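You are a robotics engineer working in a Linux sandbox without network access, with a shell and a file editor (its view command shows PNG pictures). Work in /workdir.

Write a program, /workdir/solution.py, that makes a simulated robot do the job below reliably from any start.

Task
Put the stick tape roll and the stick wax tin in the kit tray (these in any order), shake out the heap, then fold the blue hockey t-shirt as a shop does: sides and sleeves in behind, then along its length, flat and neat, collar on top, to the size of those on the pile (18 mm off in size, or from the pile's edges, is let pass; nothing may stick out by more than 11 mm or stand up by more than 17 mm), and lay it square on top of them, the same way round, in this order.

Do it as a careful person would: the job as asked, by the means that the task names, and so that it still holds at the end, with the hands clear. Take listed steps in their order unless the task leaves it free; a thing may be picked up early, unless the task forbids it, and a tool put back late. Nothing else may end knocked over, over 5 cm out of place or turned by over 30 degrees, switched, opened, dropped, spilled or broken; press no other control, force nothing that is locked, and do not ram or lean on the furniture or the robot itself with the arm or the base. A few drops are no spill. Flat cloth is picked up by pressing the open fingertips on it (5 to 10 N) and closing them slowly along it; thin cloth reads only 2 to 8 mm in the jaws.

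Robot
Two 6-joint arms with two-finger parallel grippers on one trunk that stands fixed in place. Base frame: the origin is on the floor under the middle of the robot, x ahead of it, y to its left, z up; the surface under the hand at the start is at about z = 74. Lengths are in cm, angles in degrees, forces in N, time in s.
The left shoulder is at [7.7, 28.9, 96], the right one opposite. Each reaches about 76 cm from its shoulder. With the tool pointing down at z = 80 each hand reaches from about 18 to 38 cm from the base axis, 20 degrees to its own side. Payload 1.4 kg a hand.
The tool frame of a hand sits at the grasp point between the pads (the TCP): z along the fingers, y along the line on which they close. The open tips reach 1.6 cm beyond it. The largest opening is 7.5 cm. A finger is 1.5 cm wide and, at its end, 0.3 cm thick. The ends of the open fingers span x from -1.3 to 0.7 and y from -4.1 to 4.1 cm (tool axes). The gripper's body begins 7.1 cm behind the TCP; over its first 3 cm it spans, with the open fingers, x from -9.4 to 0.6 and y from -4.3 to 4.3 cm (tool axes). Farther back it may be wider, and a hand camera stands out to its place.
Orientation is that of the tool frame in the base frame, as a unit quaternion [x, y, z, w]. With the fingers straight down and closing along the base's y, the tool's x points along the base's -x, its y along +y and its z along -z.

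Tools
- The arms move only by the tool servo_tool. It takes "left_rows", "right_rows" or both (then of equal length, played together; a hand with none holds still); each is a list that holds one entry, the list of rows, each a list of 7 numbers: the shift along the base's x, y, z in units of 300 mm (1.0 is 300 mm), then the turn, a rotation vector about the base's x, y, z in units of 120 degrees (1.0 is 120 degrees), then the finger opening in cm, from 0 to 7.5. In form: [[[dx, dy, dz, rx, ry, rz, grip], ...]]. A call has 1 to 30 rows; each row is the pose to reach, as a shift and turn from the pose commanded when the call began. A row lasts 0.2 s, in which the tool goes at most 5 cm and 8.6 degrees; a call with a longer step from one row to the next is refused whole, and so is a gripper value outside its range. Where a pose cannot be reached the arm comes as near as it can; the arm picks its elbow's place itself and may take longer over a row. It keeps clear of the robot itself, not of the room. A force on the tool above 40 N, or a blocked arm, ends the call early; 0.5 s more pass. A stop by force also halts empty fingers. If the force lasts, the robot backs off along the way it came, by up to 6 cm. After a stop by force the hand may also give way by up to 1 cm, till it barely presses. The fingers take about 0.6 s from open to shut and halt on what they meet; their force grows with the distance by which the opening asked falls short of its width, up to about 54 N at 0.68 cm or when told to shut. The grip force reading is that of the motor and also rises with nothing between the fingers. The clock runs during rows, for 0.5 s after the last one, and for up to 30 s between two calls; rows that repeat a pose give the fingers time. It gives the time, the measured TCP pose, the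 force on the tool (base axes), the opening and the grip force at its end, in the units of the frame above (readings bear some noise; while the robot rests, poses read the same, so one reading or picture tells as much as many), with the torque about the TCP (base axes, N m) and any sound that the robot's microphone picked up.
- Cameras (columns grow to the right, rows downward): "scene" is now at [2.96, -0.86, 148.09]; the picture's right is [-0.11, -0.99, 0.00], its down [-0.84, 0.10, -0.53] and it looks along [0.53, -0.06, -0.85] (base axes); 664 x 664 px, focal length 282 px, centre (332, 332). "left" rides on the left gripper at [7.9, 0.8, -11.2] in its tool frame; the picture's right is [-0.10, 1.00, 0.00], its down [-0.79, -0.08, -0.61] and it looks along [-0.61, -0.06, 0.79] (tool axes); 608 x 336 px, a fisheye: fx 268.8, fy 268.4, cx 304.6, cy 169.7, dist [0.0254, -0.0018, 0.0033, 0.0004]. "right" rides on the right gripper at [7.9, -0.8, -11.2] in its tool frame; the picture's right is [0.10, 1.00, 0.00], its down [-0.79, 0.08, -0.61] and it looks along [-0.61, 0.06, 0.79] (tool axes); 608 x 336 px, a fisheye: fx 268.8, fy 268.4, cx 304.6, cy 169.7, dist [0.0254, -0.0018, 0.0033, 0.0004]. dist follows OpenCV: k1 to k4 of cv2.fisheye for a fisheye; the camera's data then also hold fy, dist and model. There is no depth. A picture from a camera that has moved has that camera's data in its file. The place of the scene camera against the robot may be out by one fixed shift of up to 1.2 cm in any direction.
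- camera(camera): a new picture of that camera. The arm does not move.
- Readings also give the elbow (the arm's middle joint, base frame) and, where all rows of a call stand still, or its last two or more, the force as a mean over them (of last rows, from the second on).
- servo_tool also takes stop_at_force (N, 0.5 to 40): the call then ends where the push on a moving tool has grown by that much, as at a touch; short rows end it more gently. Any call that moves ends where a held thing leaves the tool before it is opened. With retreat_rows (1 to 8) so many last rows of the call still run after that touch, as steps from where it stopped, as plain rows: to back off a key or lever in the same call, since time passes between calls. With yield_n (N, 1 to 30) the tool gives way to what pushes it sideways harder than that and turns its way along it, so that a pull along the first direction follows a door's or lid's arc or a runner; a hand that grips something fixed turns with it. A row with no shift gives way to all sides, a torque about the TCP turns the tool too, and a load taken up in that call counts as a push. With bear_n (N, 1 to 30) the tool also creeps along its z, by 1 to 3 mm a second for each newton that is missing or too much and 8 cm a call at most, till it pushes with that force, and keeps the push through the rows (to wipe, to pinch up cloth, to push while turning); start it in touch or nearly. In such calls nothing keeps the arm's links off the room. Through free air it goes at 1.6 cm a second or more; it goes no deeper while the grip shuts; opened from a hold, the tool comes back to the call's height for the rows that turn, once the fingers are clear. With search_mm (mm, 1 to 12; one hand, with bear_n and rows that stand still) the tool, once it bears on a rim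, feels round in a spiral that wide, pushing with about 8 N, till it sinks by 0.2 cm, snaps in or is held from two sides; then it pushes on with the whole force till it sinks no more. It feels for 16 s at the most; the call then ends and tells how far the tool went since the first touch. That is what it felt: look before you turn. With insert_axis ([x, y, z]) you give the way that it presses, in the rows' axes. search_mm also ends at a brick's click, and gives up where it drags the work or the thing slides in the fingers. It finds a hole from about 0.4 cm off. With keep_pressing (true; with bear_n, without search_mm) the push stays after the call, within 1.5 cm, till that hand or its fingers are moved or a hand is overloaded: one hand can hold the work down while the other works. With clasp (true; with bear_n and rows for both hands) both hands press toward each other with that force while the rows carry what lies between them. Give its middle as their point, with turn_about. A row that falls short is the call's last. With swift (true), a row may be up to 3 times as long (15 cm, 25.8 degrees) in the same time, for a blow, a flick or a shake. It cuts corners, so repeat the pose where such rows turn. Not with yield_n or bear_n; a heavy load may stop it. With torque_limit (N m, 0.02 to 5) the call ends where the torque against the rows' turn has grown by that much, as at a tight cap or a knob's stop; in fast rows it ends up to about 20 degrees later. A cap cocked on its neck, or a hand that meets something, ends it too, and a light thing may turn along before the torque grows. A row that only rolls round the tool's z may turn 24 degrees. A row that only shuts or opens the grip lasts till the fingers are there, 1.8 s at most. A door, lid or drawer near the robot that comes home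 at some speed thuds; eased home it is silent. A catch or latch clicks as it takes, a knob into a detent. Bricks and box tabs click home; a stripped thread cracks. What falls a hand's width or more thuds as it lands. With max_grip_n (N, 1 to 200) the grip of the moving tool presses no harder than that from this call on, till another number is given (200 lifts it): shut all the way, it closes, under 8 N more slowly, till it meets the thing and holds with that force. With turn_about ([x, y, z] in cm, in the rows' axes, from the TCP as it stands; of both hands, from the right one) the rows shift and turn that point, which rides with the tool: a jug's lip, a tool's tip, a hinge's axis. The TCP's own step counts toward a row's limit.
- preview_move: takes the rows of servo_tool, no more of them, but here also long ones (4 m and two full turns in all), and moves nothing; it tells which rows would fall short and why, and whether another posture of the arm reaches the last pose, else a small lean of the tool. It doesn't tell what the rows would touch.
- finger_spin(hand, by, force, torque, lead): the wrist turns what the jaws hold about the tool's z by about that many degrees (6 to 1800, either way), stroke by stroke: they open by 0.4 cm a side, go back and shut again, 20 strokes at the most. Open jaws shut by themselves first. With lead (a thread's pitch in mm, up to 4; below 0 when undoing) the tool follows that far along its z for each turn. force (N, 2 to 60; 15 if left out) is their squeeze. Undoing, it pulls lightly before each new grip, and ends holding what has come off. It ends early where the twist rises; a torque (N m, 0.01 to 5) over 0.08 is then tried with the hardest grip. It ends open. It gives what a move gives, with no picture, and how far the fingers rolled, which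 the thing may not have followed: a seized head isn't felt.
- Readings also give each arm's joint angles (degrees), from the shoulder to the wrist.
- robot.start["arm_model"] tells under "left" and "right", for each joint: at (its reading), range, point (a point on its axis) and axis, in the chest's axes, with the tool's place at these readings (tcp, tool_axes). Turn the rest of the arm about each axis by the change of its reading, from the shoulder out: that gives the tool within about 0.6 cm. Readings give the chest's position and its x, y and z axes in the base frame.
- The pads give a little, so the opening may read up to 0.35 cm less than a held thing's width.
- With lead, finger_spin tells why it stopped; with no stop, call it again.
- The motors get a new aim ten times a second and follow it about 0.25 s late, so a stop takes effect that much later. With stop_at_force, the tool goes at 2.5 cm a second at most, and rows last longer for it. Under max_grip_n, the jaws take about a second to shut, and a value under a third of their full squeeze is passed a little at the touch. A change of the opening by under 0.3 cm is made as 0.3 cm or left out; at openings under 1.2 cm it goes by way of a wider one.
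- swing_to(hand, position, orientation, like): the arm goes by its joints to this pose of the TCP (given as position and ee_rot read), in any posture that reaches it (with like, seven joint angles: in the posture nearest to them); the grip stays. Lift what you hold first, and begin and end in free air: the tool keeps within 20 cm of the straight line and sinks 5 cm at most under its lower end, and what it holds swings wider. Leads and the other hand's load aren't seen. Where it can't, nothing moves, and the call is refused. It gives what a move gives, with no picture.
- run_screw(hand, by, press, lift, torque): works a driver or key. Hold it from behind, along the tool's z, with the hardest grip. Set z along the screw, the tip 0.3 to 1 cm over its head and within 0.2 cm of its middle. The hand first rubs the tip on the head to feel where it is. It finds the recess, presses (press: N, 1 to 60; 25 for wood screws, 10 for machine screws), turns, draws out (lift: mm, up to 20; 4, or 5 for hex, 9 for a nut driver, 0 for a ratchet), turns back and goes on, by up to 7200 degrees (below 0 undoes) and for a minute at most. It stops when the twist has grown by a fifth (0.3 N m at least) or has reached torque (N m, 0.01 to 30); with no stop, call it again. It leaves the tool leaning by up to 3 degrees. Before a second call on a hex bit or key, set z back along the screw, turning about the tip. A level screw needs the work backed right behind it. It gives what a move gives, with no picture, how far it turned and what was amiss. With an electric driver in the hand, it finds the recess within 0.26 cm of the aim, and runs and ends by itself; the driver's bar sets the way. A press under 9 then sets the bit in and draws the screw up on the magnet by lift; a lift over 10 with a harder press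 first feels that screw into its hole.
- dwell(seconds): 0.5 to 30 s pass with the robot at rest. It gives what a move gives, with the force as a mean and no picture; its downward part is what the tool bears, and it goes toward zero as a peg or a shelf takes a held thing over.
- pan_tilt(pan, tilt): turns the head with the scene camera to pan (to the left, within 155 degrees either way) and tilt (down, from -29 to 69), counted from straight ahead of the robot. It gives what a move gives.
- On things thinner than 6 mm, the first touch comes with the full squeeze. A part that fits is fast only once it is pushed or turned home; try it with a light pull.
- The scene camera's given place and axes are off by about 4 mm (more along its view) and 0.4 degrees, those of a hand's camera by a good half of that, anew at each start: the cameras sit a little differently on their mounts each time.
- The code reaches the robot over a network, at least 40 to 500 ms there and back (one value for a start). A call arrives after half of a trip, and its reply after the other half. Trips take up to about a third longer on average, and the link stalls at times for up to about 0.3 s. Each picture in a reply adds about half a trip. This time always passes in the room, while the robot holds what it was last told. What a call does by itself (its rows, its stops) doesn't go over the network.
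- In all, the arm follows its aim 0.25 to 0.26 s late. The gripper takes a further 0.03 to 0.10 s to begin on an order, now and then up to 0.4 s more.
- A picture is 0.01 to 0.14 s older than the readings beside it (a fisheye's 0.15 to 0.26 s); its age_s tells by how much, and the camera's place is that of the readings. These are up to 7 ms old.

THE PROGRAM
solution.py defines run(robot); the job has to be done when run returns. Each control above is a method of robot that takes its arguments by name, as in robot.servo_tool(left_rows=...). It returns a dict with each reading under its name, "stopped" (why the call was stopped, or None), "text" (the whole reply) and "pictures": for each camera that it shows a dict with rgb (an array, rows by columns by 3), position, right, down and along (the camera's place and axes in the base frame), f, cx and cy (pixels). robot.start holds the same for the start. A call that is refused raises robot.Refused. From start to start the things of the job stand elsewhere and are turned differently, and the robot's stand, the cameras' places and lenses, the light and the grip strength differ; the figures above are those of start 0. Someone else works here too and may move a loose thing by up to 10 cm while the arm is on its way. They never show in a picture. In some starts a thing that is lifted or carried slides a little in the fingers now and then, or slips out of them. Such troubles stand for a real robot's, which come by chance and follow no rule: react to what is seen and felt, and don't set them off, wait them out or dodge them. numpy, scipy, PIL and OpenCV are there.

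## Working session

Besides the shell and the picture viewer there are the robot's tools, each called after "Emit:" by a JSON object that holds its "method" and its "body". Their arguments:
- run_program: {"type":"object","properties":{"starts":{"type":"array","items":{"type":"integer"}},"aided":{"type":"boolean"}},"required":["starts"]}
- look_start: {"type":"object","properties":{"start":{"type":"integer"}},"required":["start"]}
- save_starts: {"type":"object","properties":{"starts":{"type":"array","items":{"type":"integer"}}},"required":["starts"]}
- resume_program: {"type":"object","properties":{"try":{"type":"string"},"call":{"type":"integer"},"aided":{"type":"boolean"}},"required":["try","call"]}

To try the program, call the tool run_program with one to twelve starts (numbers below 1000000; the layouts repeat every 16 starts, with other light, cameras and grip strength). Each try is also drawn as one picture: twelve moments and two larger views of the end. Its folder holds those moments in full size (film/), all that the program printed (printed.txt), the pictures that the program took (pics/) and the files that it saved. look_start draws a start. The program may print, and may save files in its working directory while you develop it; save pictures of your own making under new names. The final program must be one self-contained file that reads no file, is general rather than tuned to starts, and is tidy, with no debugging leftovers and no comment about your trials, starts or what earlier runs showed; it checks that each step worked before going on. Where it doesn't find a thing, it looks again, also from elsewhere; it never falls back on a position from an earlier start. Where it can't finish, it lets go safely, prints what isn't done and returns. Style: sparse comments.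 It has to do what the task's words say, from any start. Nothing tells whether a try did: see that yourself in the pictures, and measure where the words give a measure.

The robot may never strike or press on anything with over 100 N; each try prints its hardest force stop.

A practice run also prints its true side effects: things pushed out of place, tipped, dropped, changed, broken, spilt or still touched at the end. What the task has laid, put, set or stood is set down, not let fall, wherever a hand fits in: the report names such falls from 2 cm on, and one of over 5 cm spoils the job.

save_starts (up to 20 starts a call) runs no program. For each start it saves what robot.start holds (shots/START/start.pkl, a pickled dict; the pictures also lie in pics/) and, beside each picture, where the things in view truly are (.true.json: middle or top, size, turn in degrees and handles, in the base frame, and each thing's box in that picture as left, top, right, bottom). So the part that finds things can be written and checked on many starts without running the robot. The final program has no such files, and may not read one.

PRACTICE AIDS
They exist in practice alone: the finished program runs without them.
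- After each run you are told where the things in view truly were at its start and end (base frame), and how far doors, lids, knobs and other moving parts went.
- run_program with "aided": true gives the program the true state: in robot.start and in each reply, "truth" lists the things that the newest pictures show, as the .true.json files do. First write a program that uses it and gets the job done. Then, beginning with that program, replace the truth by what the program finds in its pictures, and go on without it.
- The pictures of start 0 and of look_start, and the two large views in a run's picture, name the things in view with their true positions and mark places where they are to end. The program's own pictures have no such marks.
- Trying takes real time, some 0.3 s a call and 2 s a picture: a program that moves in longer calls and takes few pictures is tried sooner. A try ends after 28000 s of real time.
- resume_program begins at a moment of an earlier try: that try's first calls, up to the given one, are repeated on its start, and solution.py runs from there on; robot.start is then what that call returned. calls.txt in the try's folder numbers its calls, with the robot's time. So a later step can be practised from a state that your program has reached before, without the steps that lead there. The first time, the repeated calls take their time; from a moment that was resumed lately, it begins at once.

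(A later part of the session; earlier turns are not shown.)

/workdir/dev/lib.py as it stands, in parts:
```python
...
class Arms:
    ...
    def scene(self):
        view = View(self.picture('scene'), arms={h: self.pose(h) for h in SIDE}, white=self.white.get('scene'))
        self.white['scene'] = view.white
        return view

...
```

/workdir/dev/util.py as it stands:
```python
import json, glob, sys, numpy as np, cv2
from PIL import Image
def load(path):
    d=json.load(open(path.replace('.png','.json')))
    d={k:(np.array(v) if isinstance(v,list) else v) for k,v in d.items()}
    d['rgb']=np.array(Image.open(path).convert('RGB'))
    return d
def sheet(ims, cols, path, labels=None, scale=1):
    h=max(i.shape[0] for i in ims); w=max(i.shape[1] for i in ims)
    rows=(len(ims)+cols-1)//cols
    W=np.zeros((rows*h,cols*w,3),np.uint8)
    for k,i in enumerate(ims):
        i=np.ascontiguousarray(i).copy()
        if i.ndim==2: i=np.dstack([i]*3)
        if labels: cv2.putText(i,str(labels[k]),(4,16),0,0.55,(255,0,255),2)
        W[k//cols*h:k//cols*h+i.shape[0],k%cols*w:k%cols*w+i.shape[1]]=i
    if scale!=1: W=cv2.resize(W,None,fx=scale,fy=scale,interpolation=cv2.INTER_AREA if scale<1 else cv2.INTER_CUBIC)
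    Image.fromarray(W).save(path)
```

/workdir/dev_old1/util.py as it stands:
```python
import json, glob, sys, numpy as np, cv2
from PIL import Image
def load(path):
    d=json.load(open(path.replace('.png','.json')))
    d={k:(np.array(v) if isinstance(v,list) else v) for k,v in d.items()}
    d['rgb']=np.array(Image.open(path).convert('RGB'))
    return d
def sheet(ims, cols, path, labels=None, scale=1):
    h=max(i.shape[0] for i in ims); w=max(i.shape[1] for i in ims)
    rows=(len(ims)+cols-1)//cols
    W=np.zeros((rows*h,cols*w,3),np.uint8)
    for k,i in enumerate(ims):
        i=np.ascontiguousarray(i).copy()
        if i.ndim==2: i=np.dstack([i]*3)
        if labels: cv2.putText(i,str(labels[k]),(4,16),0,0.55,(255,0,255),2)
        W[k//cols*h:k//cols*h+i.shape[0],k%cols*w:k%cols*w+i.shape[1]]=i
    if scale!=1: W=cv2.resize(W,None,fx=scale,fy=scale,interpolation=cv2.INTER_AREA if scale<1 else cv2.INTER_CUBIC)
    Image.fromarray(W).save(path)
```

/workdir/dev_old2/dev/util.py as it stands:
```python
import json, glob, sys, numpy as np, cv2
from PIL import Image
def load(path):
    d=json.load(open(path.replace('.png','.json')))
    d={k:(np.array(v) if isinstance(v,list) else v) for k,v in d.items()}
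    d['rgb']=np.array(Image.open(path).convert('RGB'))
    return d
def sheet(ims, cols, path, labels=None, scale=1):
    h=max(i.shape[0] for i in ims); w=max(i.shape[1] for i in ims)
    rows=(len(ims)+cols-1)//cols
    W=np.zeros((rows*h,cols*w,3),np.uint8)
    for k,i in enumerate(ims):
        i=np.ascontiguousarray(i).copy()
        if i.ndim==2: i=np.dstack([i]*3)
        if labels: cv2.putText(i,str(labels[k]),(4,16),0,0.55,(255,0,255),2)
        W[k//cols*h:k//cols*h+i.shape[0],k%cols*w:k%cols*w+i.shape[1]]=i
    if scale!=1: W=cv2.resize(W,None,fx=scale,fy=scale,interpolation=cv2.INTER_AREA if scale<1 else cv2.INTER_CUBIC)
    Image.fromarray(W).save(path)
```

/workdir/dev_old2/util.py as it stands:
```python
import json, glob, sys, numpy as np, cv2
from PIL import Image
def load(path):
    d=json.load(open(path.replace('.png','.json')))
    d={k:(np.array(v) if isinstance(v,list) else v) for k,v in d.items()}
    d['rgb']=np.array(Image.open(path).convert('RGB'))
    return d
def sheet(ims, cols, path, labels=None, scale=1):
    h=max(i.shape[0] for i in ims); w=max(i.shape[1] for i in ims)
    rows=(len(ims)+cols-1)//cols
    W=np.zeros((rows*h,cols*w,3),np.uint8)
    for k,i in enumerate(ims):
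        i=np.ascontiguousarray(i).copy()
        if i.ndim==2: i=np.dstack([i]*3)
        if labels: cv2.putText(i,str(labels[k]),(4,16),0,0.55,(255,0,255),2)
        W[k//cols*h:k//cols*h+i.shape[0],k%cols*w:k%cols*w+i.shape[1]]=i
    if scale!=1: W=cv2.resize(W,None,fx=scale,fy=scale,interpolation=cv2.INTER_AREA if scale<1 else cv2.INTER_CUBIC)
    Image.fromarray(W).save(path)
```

View /workdir/v/a.png

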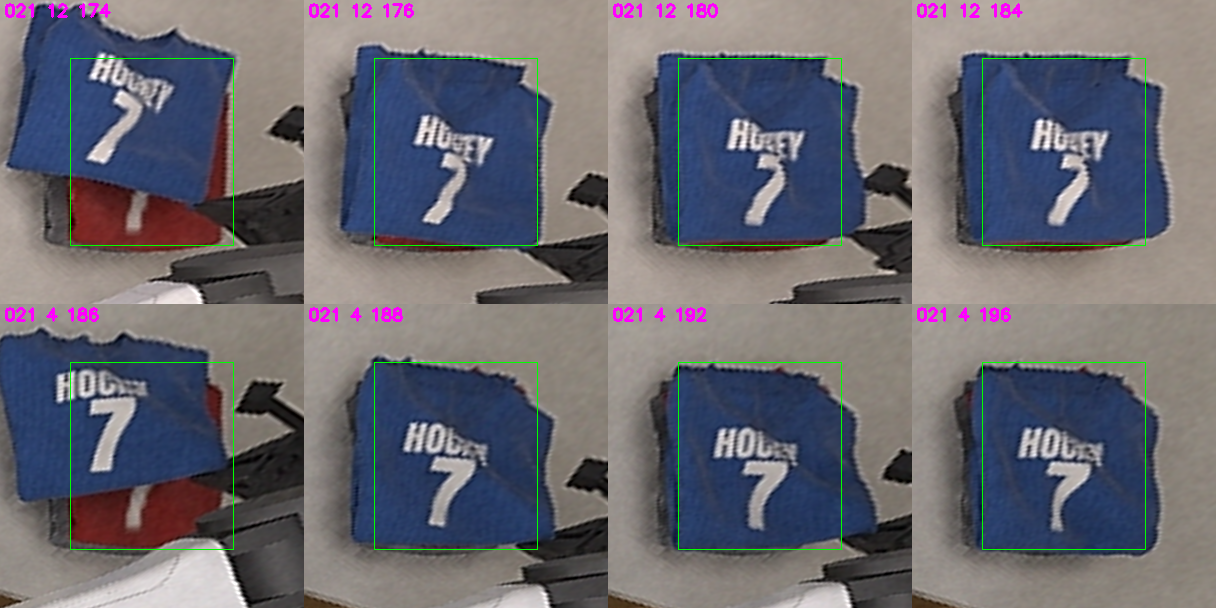

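View /workdir/v/b.png

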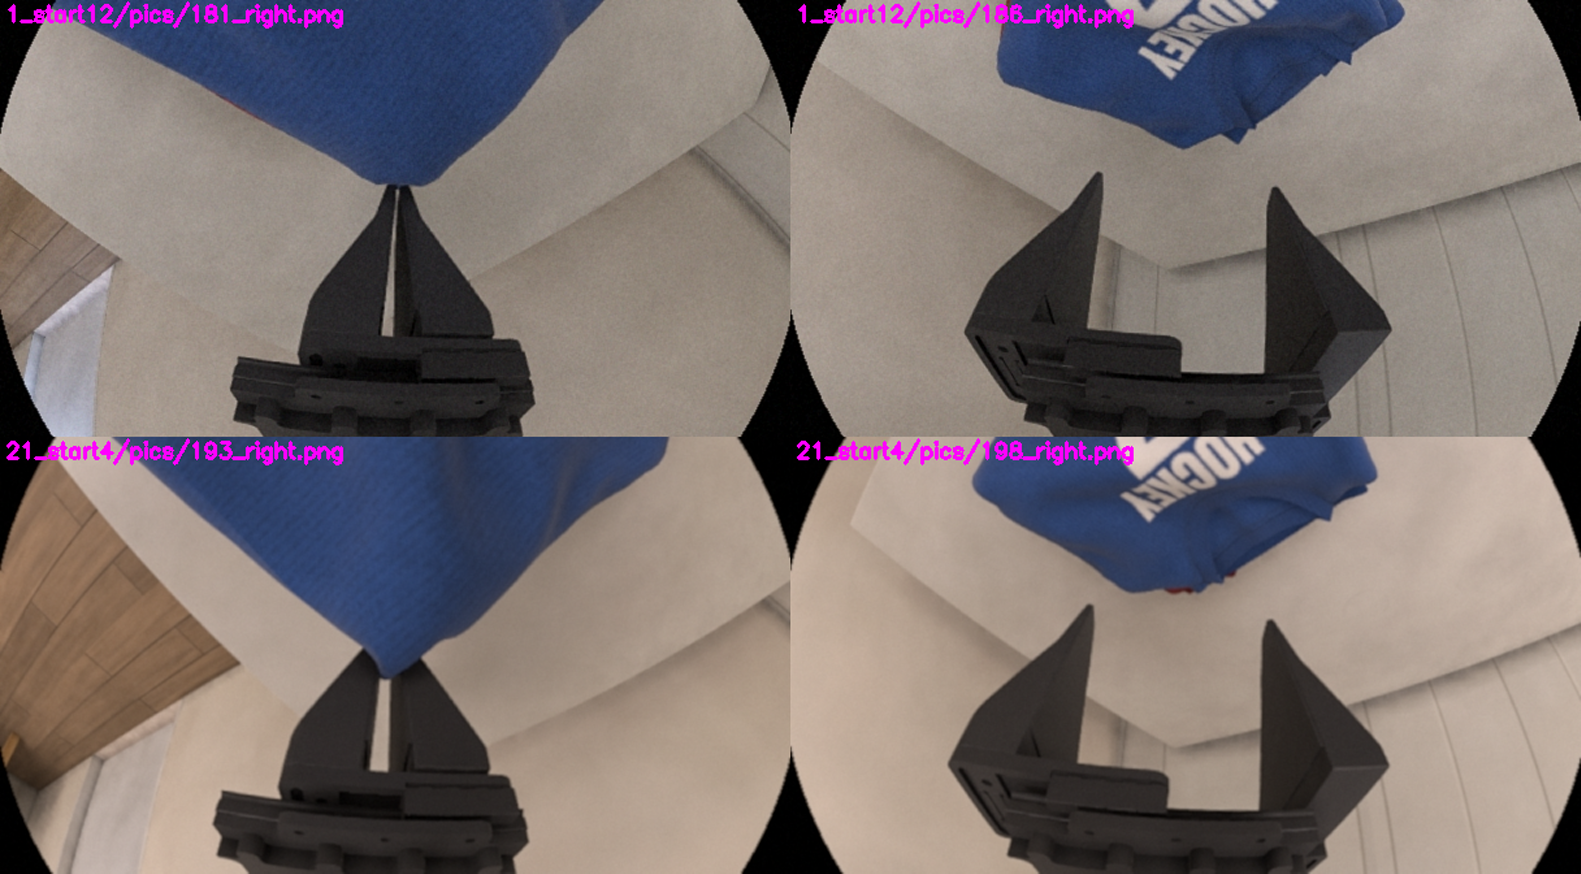

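```bash
cd /workdir; sed -n 52,62p runs/021_start2/calls.txt | cut -c1-260; grep -hE '^(touch|closed|MISS)' runs/021_start{2,3,4,12,8,7,10}/log.txt | python3 -c "
import sys,re
prev=None
for l in sys.stdin:
    m=re.match(r'(\w+-?\d*) +t=([\d.]+) real=(\d+) (\w+) tip \[(.*?)\] cmd.*F \[(.*?)\] w ([\d.]+) gf ([\d.]+)',l)
    if m[1]=='touch': prev=m; continue
    print(m[1].ljust(7),m[4].ljust(5),'dt %.1f'%(float(m[2])-float(prev[2])),'open',prev[7],'tip',' '.join(m[5].split()),'Fz',prev[6].split(',')[2],m[6].split(',')[2],'w',m[7],'gf',m[8])
" | sort -k4,4n | awk '{printf "%s | ", $0; if (NR%2==0) print ""}'
```

```text
52 57.2 s camera
53 62.2 s servo_tool
54 62.3 s camera
55 63.7 s servo_tool
56 65.1 s servo_tool
57 71.5 s servo_tool
58 72.9 s servo_tool
59 73.8 s servo_tool
60 75.0 s servo_tool
61 79.2 s servo_tool
62 79.2 s camera
closed  left  dt 1.3 open 2.56 tip 28.6 -11.6 74.5 Fz  8.9  8.7 w 0.13 gf 57.2 | closed  right dt 1.7 open 2.85 tip 61.6 -40.4 74.5 Fz  6.3  6.7 w 0.18 gf 57.1 | 
closed  right dt 1.7 open 3.57 tip 31.5 -3.6 74.6 Fz  8.4  7.9 w 0.32 gf 56.6 | closed  right dt 1.9 open 2.96 tip 60.2 -11.1 74.9 Fz  8.2  9.7 w 0.27 gf 51.9 | 
closed  left  dt 2.0 open 2.76 tip 40.9 12.4 74.3 Fz  11.0  5.0 w 0.21 gf 57.0 | closed  left  dt 2.0 open 2.81 tip 37.3 1.2 74.4 Fz  9.1  6.7 w 0.25 gf 57.0 | 
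closed  right dt 2.0 open 2.6 tip 48. -39.1 74.2 Fz  6.7  8.9 w 0.21 gf 57.1 | closed  left  dt 2.1 open 2.86 tip 52.8 0.6 74.4 Fz  6.9  7.9 w 0.2 gf 55.7 | 
closed  left  dt 2.1 open 3.6 tip 28. -18.5 73.8 Fz  8.6  6.6 w 0.34 gf 55.9 | MISS0   right dt 2.2 open 2.81 tip 59.9 -29.8 74.2 Fz  7.5  7.8 w 0.0 gf 43.3 | 
closed  left  dt 2.2 open 2.75 tip 45.4 8.1 74.2 Fz  10.3  8.3 w 0.24 gf 54.5 | closed  right dt 2.2 open 2.79 tip 52.8 10. 74.7 Fz  5.1  6.9 w 0.18 gf 57.6 | 
closed  right dt 2.2 open 2.79 tip 62.3 -43.5 74.2 Fz  4.6  7.4 w 0.21 gf 50.6 | MISS0   left  dt 2.3 open 2.49 tip 28.1 -21.2 74.8 Fz  7.2  6.3 w 0.0 gf 40.9 | 
closed  left  dt 2.3 open 2.55 tip 27.4 -25.6 75.3 Fz  6.6  7.5 w 0.15 gf 51.9 | closed  right dt 2.3 open 2.75 tip 64.3 -22.1 74.7 Fz  5.0  6.9 w 0.24 gf 52.7 | 
closed  right dt 2.3 open 2.76 tip 57.3 -13.9 74.4 Fz  3.5  10.4 w 0.24 gf 56.8 | closed  right dt 2.3 open 2.82 tip 58.5 -26.1 74.5 Fz  8.2  5.8 w 0.37 gf 56.3 | 
closed  right dt 2.3 open 3.57 tip 43.6 -3.3 74.3 Fz  4.3  7.7 w 0.33 gf 55.4 | closed  right dt 2.3 open 3.63 tip 54.7 -31.8 74.1 Fz  9.3  7.8 w 0.31 gf 56.0 | 
MISS5   left  dt 2.4 open 3.0 tip 26.9 -21.7 75.7 Fz  8.8  9.3 w 0.0 gf 30.7 | closed  left  dt 2.4 open 2.97 tip 56.4 5.7 74.4 Fz  3.6  8.3 w 0.31 gf 51.6 | 
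closed  left  dt 2.4 open 3.6 tip 32.2 7.2 74.5 Fz  8.3  5.3 w 0.45 gf 57.2 | closed  right dt 2.4 open 2.51 tip 61.9 -5.8 74.3 Fz  6.2  8.1 w 0.21 gf 57.0 | 
closed  right dt 2.4 open 2.62 tip 45.1 -36.2 74.1 Fz  8.3  6.7 w 0.22 gf 52.9 | closed  right dt 2.4 open 2.8 tip 51.4 7. 75.1 Fz  9.1  9.8 w 0.2 gf 52.2 | 
closed  left  dt 2.5 open 2.6 tip 26.1 -8.6 74.2 Fz  6.7  7.4 w 0.2 gf 53.4 | closed  left  dt 2.5 open 2.79 tip 26.5 -31.1 75.6 Fz  5.9  9.5 w 0.27 gf 56.4 | 
closed  left  dt 2.5 open 3.57 tip 34. 1.8 74.7 Fz  8.2  7.2 w 0.46 gf 58.1 | closed  left  dt 2.5 open 3.6 tip 37.3 3.6 74.4 Fz  9.3  7.5 w 0.33 gf 57.0 | 
closed  right dt 2.5 open 2.51 tip 59.3 0.5 75.1 Fz  7.2  8.5 w 0.27 gf 51.8 | closed  right dt 2.5 open 2.97 tip 59.6 -13.9 74.7 Fz  6.1  8.0 w 0.26 gf 33.7 | 
closed  left  dt 2.6 open 2.97 tip 28.6 -21.8 74.9 Fz  7.3  9.0 w 0.2 gf 29.7 | closed  right dt 2.6 open 5.41 tip 46.9 8.5 74.6 Fz  4.5  10.4 w 0.44 gf 43.3 | 
MISS0   right dt 2.7 open 4.95 tip 46.9 9.7 74.7 Fz  7.0  10.0 w 0.0 gf 38.8 | closed  left  dt 2.7 open 3.6 tip 40.8 1.6 74.6 Fz  8.7  4.1 w 0.23 gf 48.0 | 
closed  right dt 2.7 open 3.6 tip 29.1 -3.2 74.5 Fz  7.9  8.0 w 0.53 gf 34.1 | closed  left  dt 2.8 open 3.65 tip 24.7 -25.4 76.1 Fz  9.2  8.4 w 0.23 gf 51.6 | 
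MISS-5  left  dt 2.9 open 3.38 tip 27.7 -21.2 75.6 Fz  8.6  9.5 w 0.0 gf 32.7 | closed  right dt 2.9 open 3.65 tip 36. -3.8 74.2 Fz  9.9  8.4 w 0.21 gf 32.1 | 
closed  right dt 3.0 open 3.62 tip 44.9 -3.6 74.4 Fz  10.6  10.2 w 0.23 gf 52.9 | closed  left  dt 3.1 open 2.82 tip 57. -1.1 74.5 Fz  6.3  8.8 w 0.24 gf 47.4 | 
closed  left  dt 3.2 open 3.65 tip 25.7 -31.7 75.1 Fz  4.3  5.3 w 0.34 gf 57.0 | closed  right dt 3.2 open 2.45 tip 54.5 -27.3 74.1 Fz  6.9  8.3 w 0.28 gf 53.2 | 
closed  right dt 3.2 open 3.6 tip 38.7 -12.6 74.2 Fz  10.8  5.6 w 0.3 gf 52.9 | closed  right dt 3.2 open 4.99 tip 33. -21.6 74.4 Fz  5.7  9.3 w 0.84 gf 53.4 | 
closed  left  dt 3.3 open 3.56 tip 33.9 -16.5 73.8 Fz  8.4  9.6 w 0.34 gf 56.2 | closed  left  dt 3.4 open 3.54 tip 39.8 -4.1 74.5 Fz  6.9  6.6 w 0.34 gf 56.3 | 
closed  left  dt 3.4 open 3.58 tip 37.5 -10.5 75.1 Fz  9.6  5.8 w 0.38 gf 35.9 | closed  right dt 3.4 open 3.56 tip 25.6 5.7 74.5 Fz  7.2  10.5 w 0.37 gf 55.9 | 
closed  right dt 3.4 open 3.58 tip 38.5 -11.4 74.1 Fz  10.7  5.8 w 0.35 gf 53.4 | closed  left  dt 3.5 open 2.79 tip 28.8 -32.3 75.1 Fz  4.1  6.0 w 0.13 gf 57.0 | 
closed  right dt 4.2 open 2.79 tip 61.6 -29.1 74.6 Fz  6.3  7.3 w 0.24 gf 56.3 | closed  right dt 4.4 open 4.95 tip 22.9 1.4 74.5 Fz  7.1  7.5 w 0.47 gf 53.8 | 
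closed  right dt 4.8 open 4.94 tip 46.1 6.1 75.3 Fz  12.3  6.3 w 0.23 gf 51.8 | closed  left  dt 6.4 open 2.65 tip 25. -3.3 74.6 Fz  7.3  9.0 w 0.2 gf 8.9 | 
closed  left  dt 6.6 open 2.55 tip 27. -7.9 74.7 Fz  9.4  8.1 w 0.27 gf 8.7 | MISS5   right dt 6.7 open 3.19 tip 58.4 -30.3 74.1 Fz  8.3  7.1 w 0.0 gf 44.1 | 
closed  left  dt 6.7 open 2.62 tip 23.7 -2.8 74.5 Fz  6.0  7.4 w 0.4 gf 8.4 | closed  right dt 6.7 open 2.53 tip 55.7 -30.3 74.2 Fz  4.7  9.2 w 0.44 gf 6.7 | 
closed  right dt 6.8 open 2.6 tip 54. 8.8 75.1 Fz  6.4  7.8 w 0.4 gf 5.7 | closed  right dt 6.8 open 3.63 tip 33. -4.5 74.3 Fz  9.7  6.9 w 0.33 gf 57.1 | 
closed  right dt 6.9 open 2.62 tip 44.8 -33.9 74.1 Fz  7.8  6.3 w 0.46 gf 6.0 | closed  right dt 6.9 open 2.76 tip 47.3 -14.2 74.1 Fz  4.3  6.9 w 0.25 gf 21.4 | 
closed  left  dt 7.0 open 2.96 tip 58. 3.1 74.6 Fz  5.9  8.6 w 0.23 gf 18.8 | closed  right dt 7.0 open 2.51 tip 55.4 -33. 74.2 Fz  8.5  6.7 w 0.46 gf 6.4 | 
closed  right dt 7.1 open 2.53 tip 58.2 -1. 74.7 Fz  6.8  8.8 w 0.22 gf 9.1 | closed  left  dt 7.2 open 3.77 tip 28.9 -21.6 75.6 Fz  10.5  11.7 w 0.3 gf 53.1 | 
closed  right dt 7.3 open 3.6 tip 34.3 -2.2 74.5 Fz  7.9  7.5 w 0.82 gf 10.0 | closed  right dt 7.4 open 3.57 tip 57.3 -29.2 74.2 Fz  9.3  9.3 w 0.46 gf 8.9 | 
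MISS0   left  dt 7.8 open 2.45 tip 27. -23. 75.7 Fz  9.5  8.5 w 0.0 gf 41.3 | closed  right dt 8.0 open 4.98 tip 54.7 -15.1 74.5 Fz  6.3  6.2 w 0.81 gf 24.6 | 
closed  right dt 8.2 open 4.99 tip 44.4 -38.9 74.2 Fz  5.0  8.0 w 0.5 gf 6.8 | closed  right dt 8.2 open 5.02 tip 30.7 -0.8 74.2 Fz  11.3  7.6 w 0.36 gf 6.6 | 
closed  right dt 8.3 open 5.0 tip 49.2 -7.7 74.6 Fz  7.7  5.9 w 0.75 gf 18.6 | closed  right dt 8.4 open 5.01 tip 46.2 10.9 74.8 Fz  6.6  6.0 w 0.21 gf 56.8 | 
closed  right dt 11.3 open 2.82 tip 36.4 -12.6 74.7 Fz  8.0  7.0 w 0.27 gf 10.5 | closed  left  dt 11.7 open 3.63 tip 39.5 -20.8 73.6 Fz  4.0  8.9 w 0.31 gf 27.6 | 
```

```bash
cd /workdir; ls runs | grep -E '^01[4-9]'; for d in runs/01[5-9]*; do echo == $d; grep -E '^closed|TOW|END|PTS end|PACKET' $d/log.txt | tail -8 | cut -c1-170; done
```

```text
014_start1
014_start11
014_start12
014_start2
015_start2
016_start2
017_start2
018_start2
019_start16
019_start17
019_start18
019_start19
019_start20
019_start21
019_start22
019_start23
019_start24
019_start25
019_start26
019_start27
== runs/015_start2
PACKET [45.5 -6.6] 169.56 23.18 
== runs/016_start2
PACKET [42.3 -5. ] 177.3 23.12 
== runs/017_start2
PACKET [43.2 -4.9] 177.79 23.26 
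== runs/018_start2
PACKET [43.3 -4.1] 179.42 (np.float64(23.26095272499948), 21.504656983871243) print 62.0 pile [ 43.4 -65.3] 16.86 
closed   t=211.5 real=215 right tip [43.1  6.5 74.6] cmd [43.   6.5 74.5] F [-4.1, -3.1, 8.3] w 0.33 gf 53.1 
TOW 32 guess [16.9 27.1] 47.07 seen [18.8 28.6] 43.32 cover 0.89
TOW 15 guess [11.2 11.1] 16.77 seen [12.6 11.5] 19.14 cover 0.79
TOW 7 guess [5.4 4.7] 3.93 seen [6.  5.5] 0.31 cover 0.8
TOW 0 guess [ 0. -0.] 0.0 seen [0.3 1.8] 2.5 cover 0.91
  PTS end t=230 hR(51.9,-61.0,79.0) hL(54.4,-67.6,79.7) sL(43.2,-62.7,80.6) sR(40.2,-67.4,79.4) nk(52.2,-63.3,78.7) top 81.5
END [-1.1  0.5] 4.12 0.95
== runs/019_start16
== runs/019_start17
== runs/019_start18
== runs/019_start19
== runs/019_start20
== runs/019_start21
== runs/019_start22
== runs/019_start23
== runs/019_start24
== runs/019_start25
== runs/019_start26
== runs/019_start27
```

```bash
cd /workdir; grep -A12 'first \[' runs/021_start2/log.txt | cut -c1-170; grep -A7 'first \[' runs/021_start4/log.txt | cut -c1-170;  grep -A4 'first \[' runs/021_start12/log.txt | cut -c1-170; ls runs/021_start2/pics | grep png | sed -n 32,52p | tr '\n' ' '; cat dev/v2.py
```

```text
   first [ 9.3  9.5  9.7  9.7 10.  10.  10.1 10.2 10.3 10.2 10.3 10.3 10.4 10.6 10.3 10.2] {'left': np.float64(9.499999999999986), 'right': np.float64(9.799999999999986)}
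  outline left at [ 26.6 -19.1] was [ 0.6 -1.6] now [ 0.3 -4.6] misfit 0.11 pitch 24.0 yaw -75.75
touch    t=132.6 real=1199 left tip [ 26.8 -22.9  75.7] cmd [ 26.8 -22.9  75.7] F [1.0, -1.5, 9.5] w 2.45 gf 0.0 
    off aim [ 0.3 -0.7  0.7]
MISS0    t=140.4 real=1374 left tip [ 27.  -23.   75.7] cmd [ 26.9 -23.   75.7] F [-1.5, 4.4, 8.5] w 0.0 gf 41.3 
  outline left at [ 26.9 -18.6] was [ 0.1 -3.8] now [ 0.1 -3. ] misfit 0.43 pitch 24.0 yaw -75.75
touch    t=146.4 real=1500 left tip [ 26.8 -21.4  75.8] cmd [ 26.8 -21.4  75.8] F [-1.8, 5.2, 8.8] w 3.0 gf 0.2 
    off aim [ 0.  -0.3 -0. ]
MISS5    t=148.8 real=1539 left tip [ 26.9 -21.7  75.7] cmd [ 26.8 -21.7  75.7] F [-1.2, -1.0, 9.3] w 0.0 gf 30.7 
  outline left at [ 27.2 -18.1] was [ 0.2 -3.2] now [ 0.5 -3.5] misfit 0.09 pitch 24.0 yaw -75.75
touch    t=153.7 real=1605 left tip [ 27.5 -20.9  75.7] cmd [ 27.5 -20.9  75.7] F [-1.7, 5.2, 8.6] w 3.38 gf 0.0 
    off aim [-0.1 -0.1 -0.1]
MISS-5   t=156.6 real=1644 left tip [ 27.7 -21.2  75.6] cmd [ 27.7 -21.2  75.6] F [2.0, -1.3, 9.5] w 0.0 gf 32.7 
   first [10.5 10.6 10.9 11.1 11.4 11.5 11.7 11.8 11.6 11.5 12.3 12.8 13.4 14.  13.4  7.1] {'left': np.float64(8.299999999999985), 'right': np.float64(8.1)}
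  outline left at [ 26.7 -19.3] was [ 0.4 -0.8] now [ 1.1 -2.3] misfit 0.09 pitch 18.0 yaw -71.0
touch    t=138.9 real=1085 left tip [ 27.8 -20.8  74.8] cmd [ 27.8 -20.8  74.8] F [-1.3, 3.9, 7.2] w 2.49 gf 0.0 
    off aim [ 0.3 -0.   0.3]
MISS0    t=141.2 real=1153 left tip [ 28.1 -21.2  74.8] cmd [ 28.1 -21.2  74.8] F [-1.9, 5.1, 6.3] w 0.0 gf 40.9 
  outline left at [ 27.1 -18.8] was [ 1. -2.] now [ 1.1 -2.1] misfit 0.16 pitch 24.0 yaw -61.0
touch    t=147.1 real=1274 left tip [ 28.3 -21.3  74.9] cmd [ 28.3 -21.3  74.9] F [-2.1, 5.1, 7.3] w 2.97 gf 0.1 
    off aim [ 0.6 -0.9 -0.3]
   first [ 9.8 10.1 10.3 10.6 10.7 11.  11.4 11.5 11.6 11.  11.5 12.  12.4 12.5 12.8  8.2] {'left': np.float64(8.799999999999985), 'right': np.float64(8.1)}
  outline left at [ 27.2 -23. ] was [ 0.4 -0.9] now [ 0.2 -2.8] misfit 0.09 pitch 29.0 yaw -71.5
touch    t=130.6 real=1216 left tip [ 27.2 -25.2  75.3] cmd [ 27.1 -25.2  75.3] F [-2.3, 4.8, 6.6] w 2.55 gf 0.1 
    off aim [ 0.2 -1.   0.2]
closed   t=132.9 real=1271 left tip [ 27.4 -25.6  75.3] cmd [ 27.4 -25.6  75.3] F [-2.1, 5.7, 7.5] w 0.15 gf 51.9 
092_right.png 094_left.png 095_right.png 100_scene.png 102_left.png 110_left.png 117_left.png 124_left.png 131_right.png 138_scene.png 139_left.png 140_right.png 142_left.png 143_right.png 147_scene.png 148_scene.png 150_right.png 159_scene.png 161_left.png 173_scene.png 175_right.png """python3 dev/v2.py cols files..."""
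import sys; sys.path.insert(0,'/workdir/dev')
from util import *
import os
fs=[g for f in sys.argv[2:] for g in sorted(glob.glob(f if f.endswith('png') else 'runs/'+f.split(':')[0]+'/pics/'+f.split(':')[1]+'*.png'))]
k=float(os.environ.get('K',0.8))
sheet([cv2.resize(load(f)['rgb'][:270,50:560],None,fx=k,fy=k,interpolation=cv2.INTER_AREA if k<1 else cv2.INTER_CUBIC) for f in fs],int(sys.argv[1]),'/workdir/v/b.png',[f.split('start')[1].split('/')[0]+' '+f.split('/')[-1][:-4] for f in fs])
```

```bash
cd /workdir; K=0.85 python3 dev/v2.py 3 021_start2:102 021_start2:110 021_start2:124 021_start2:139 021_start2:140 021_start2:094; FLOW=1 SKIP=0 RES=0.22 BOX="(14,78,-42,22)" python3 dev/show.py 3 runs/021_start2/pics/100_scene.png runs/021_start2/pics/138_scene.png runs/021_start2/pics/147_scene.png; python3 - <<'E'
from PIL import Image
a=Image.open('/workdir/v/a.png');b=Image.open('/workdir/v/b.png')
c=Image.new('RGB',(max(a.width,b.width),a.height+b.height));c.paste(b,(0,0));c.paste(a,(0,b.height));c.save('/workdir/v/c.png')
E
```

```text
(no output)
```

View /workdir/v/c.png

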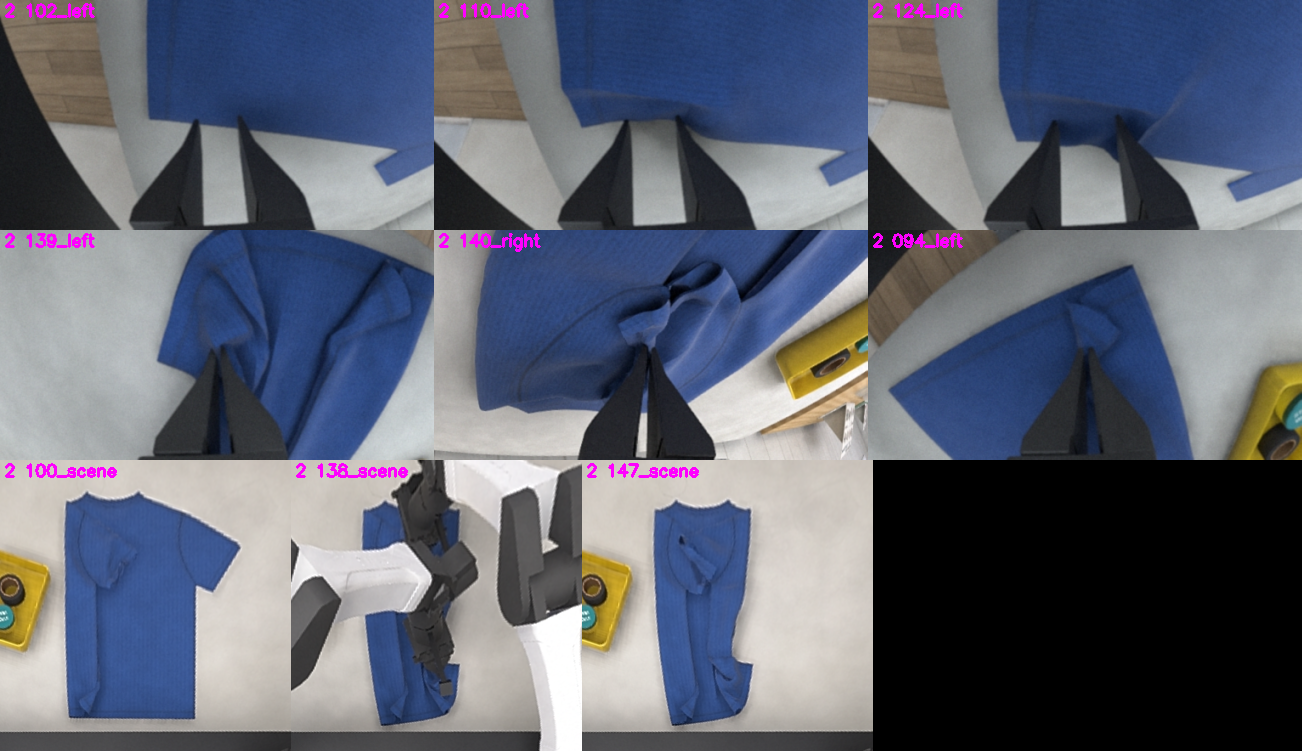

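```bash
cd /workdir; ls runs | sed 's/_start/ /' | awk '{a[$1]=a[$1]" "$2} END{for(k in a) print k, a[k]}' | sort; grep -nE '^def |^    """' dev/e5.py dev/e6.py | cut -c1-140; grep -n 'def run' -A32 dev/e6.py | cut -c1-160 | head -60
```

```text
002  1
003  1
004  0 1 2 3 4 5 6 7
005  10 11 12 13 14 15 8 9
006  2 3 4 9
007  1 11 15 2 4 9
008  0 1 10 11 13 15 18 2 3 5 6 8
009  1 11 18 2 27 8
010  2 3 4
011  1 11 12 2
012  1 11 12 2
013  2 3 4 9
014  1 11 12 2
015  2
016  2
017  2
018  2
019  16 17 18 19 20 21 22 23 24 25 26 27
020  11 12 15 9
021  0 10 12 13 14 2 3 4 5 6 7 8
mock  0 1 10 11 12 13 14 15 2 3 4 5 6 7 8 9
dev/e5.py:7:def corners(A):
dev/e5.py:12:def held(A, tag=''):
dev/e5.py:24:def grab(A, spots, opening=4.0, z=TABLE):
dev/e5.py:33:def radial(h, p):
dev/e5.py:37:def stretch(A, x, yc, z, start, most, dz=0):
dev/e5.py:49:def heap(A):
dev/e5.py:127:def flat(A):
dev/e5.py:200:def run(robot):
dev/e6.py:3:def fold_sides(A):
dev/e6.py:25:def dubins_tow(T0, th0, T1, th1, r=12.0, step=2.5):
dev/e6.py:26:    """Right turn, straight, right turn for the trailing point; yields point and heading."""
dev/e6.py:44:def tow(A, yaw, edge_first):
dev/e6.py:45:    """yaw: where the collar points now, unwrapped so that the turn to the pile's is clockwise"""
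dev/e6.py:78:def length_a(A, F, L, w, low):
dev/e6.py:108:def length_b(A, F, L, w, page):
dev/e6.py:147:def side_hold(A):
dev/e6.py:181:def heap(A):
dev/e6.py:219:def run(robot):
219:def run(robot):
220-    A = Arms(robot)
221-    A.park()
222-    A.last = robot.pan_tilt(pan=-18, tilt=55)
223-    V = A.scene()
224-    A.edge = find_edge(V)
225-    A.off = np.zeros(2)
226-    try:
227-        if shirt_truth(A)['lies_open'] < 0.9:
228-            return heap(A)
229-        pts = blue_points(A, V, TABLE + 0.3)
230-        oc = corners(A)[:, :2]
231-        hem = (oc[0] + oc[1]) / 2
232-        A.off = hem + 24.82 * unit(oc[4] - hem) - pts.mean(0)
233-        log('off', A.off)
234-        if START % 16 == 1:
235-            return side_hold(A)
236-        F, L, w = fold_sides(A)
237-        if START in (2, 11):
238-            tow(A, length_a(A, F, L, w, START == 2), START == 11)
239-        else:
240-            tow(A, length_b(A, F, L, w, START == 18), START == 18)
241-    except Exception:
242-        import traceback
243-        log(traceback.format_exc())
```

```bash
cd /workdir; python3 - <<'E'
import re,glob,json
out=[]
for s,ts in ((10,(210,272,348)),(7,(214,396)),(2,(279,400)),(3,(315,371)),(8,(142,))):
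    for t in ts:
        best=None
        for f in sorted(glob.glob(f'runs/021_start{s}/pics/*scene.json')):
            j=json.load(open(f))
            if best is None: print(j.keys()) if not out else 0
            break
        out.append((s,t))
E
ls runs/021_start10/pics | head -5; cat runs/021_start10/pics/003_scene.json | head -c 600; ls shots/0/ shots/0/pics; python3 -c "
import json;d=json.load(open('shots/1/pics/000_scene.true.json'))
for t in (d if isinstance(d,list) else d.get('things',d)): print(t)" | cut -c1-400
```

```text
dict_keys(['position', 'right', 'down', 'along', 'f', 'cx', 'cy', 'age_s'])
000_left.json
000_left.png
000_right.json
000_right.png
000_scene.json
shots/0/:
pics
start.pkl

shots/0/pics:
000_left.json
000_left.png
000_left.true.json
000_right.json
000_right.png
000_right.true.json
000_scene.json
000_scene.png
000_scene.true.json
{'name': 'stick tape roll', 'centre': [41.0, 16.4, 75.2], 'size': [5.7, 5.7, 2.5], 'yaw': -103.0, 'tilt': 0, 'foot_top_z': [74.0, 76.5], 'box': [203, 318, 226, 340]}
{'name': 'tray', 'top': [61.0, 10.6, 74.4], 'size': [12.4, 17.4], 'yaw': -61.0}
{'name': 'stick wax tin', 'centre': [39.8, 4.1, 75.2], 'size': [5.0, 5.0, 2.5], 'yaw': -100.0, 'tilt': 0, 'foot_top_z': [74.0, 76.5], 'box': [248, 308, 268, 326]}
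{'name': 'blue hockey t-shirt', 'centre': [52.4, -29.2, 74.2], 'corners': [[26.3, -47.3, 74.2], [64.9, -56.7, 74.3], [65.2, -1.9, 74.3], [26.5, -10.8, 74.3]], 'top_z': 74.7, 'own_corners': [[26.3, -47.3, 74.2], [26.5, -10.8, 74.3], [65.2, -1.9, 74.3], [64.9, -56.7, 74.3]], 'lies_open': 1.0, 'neck': [74.8, -29.4, 74.2], 'box': [253, 195, 437, 340]}cat: runs/021_start10/pics/003_scene.json: No such file or directory
```

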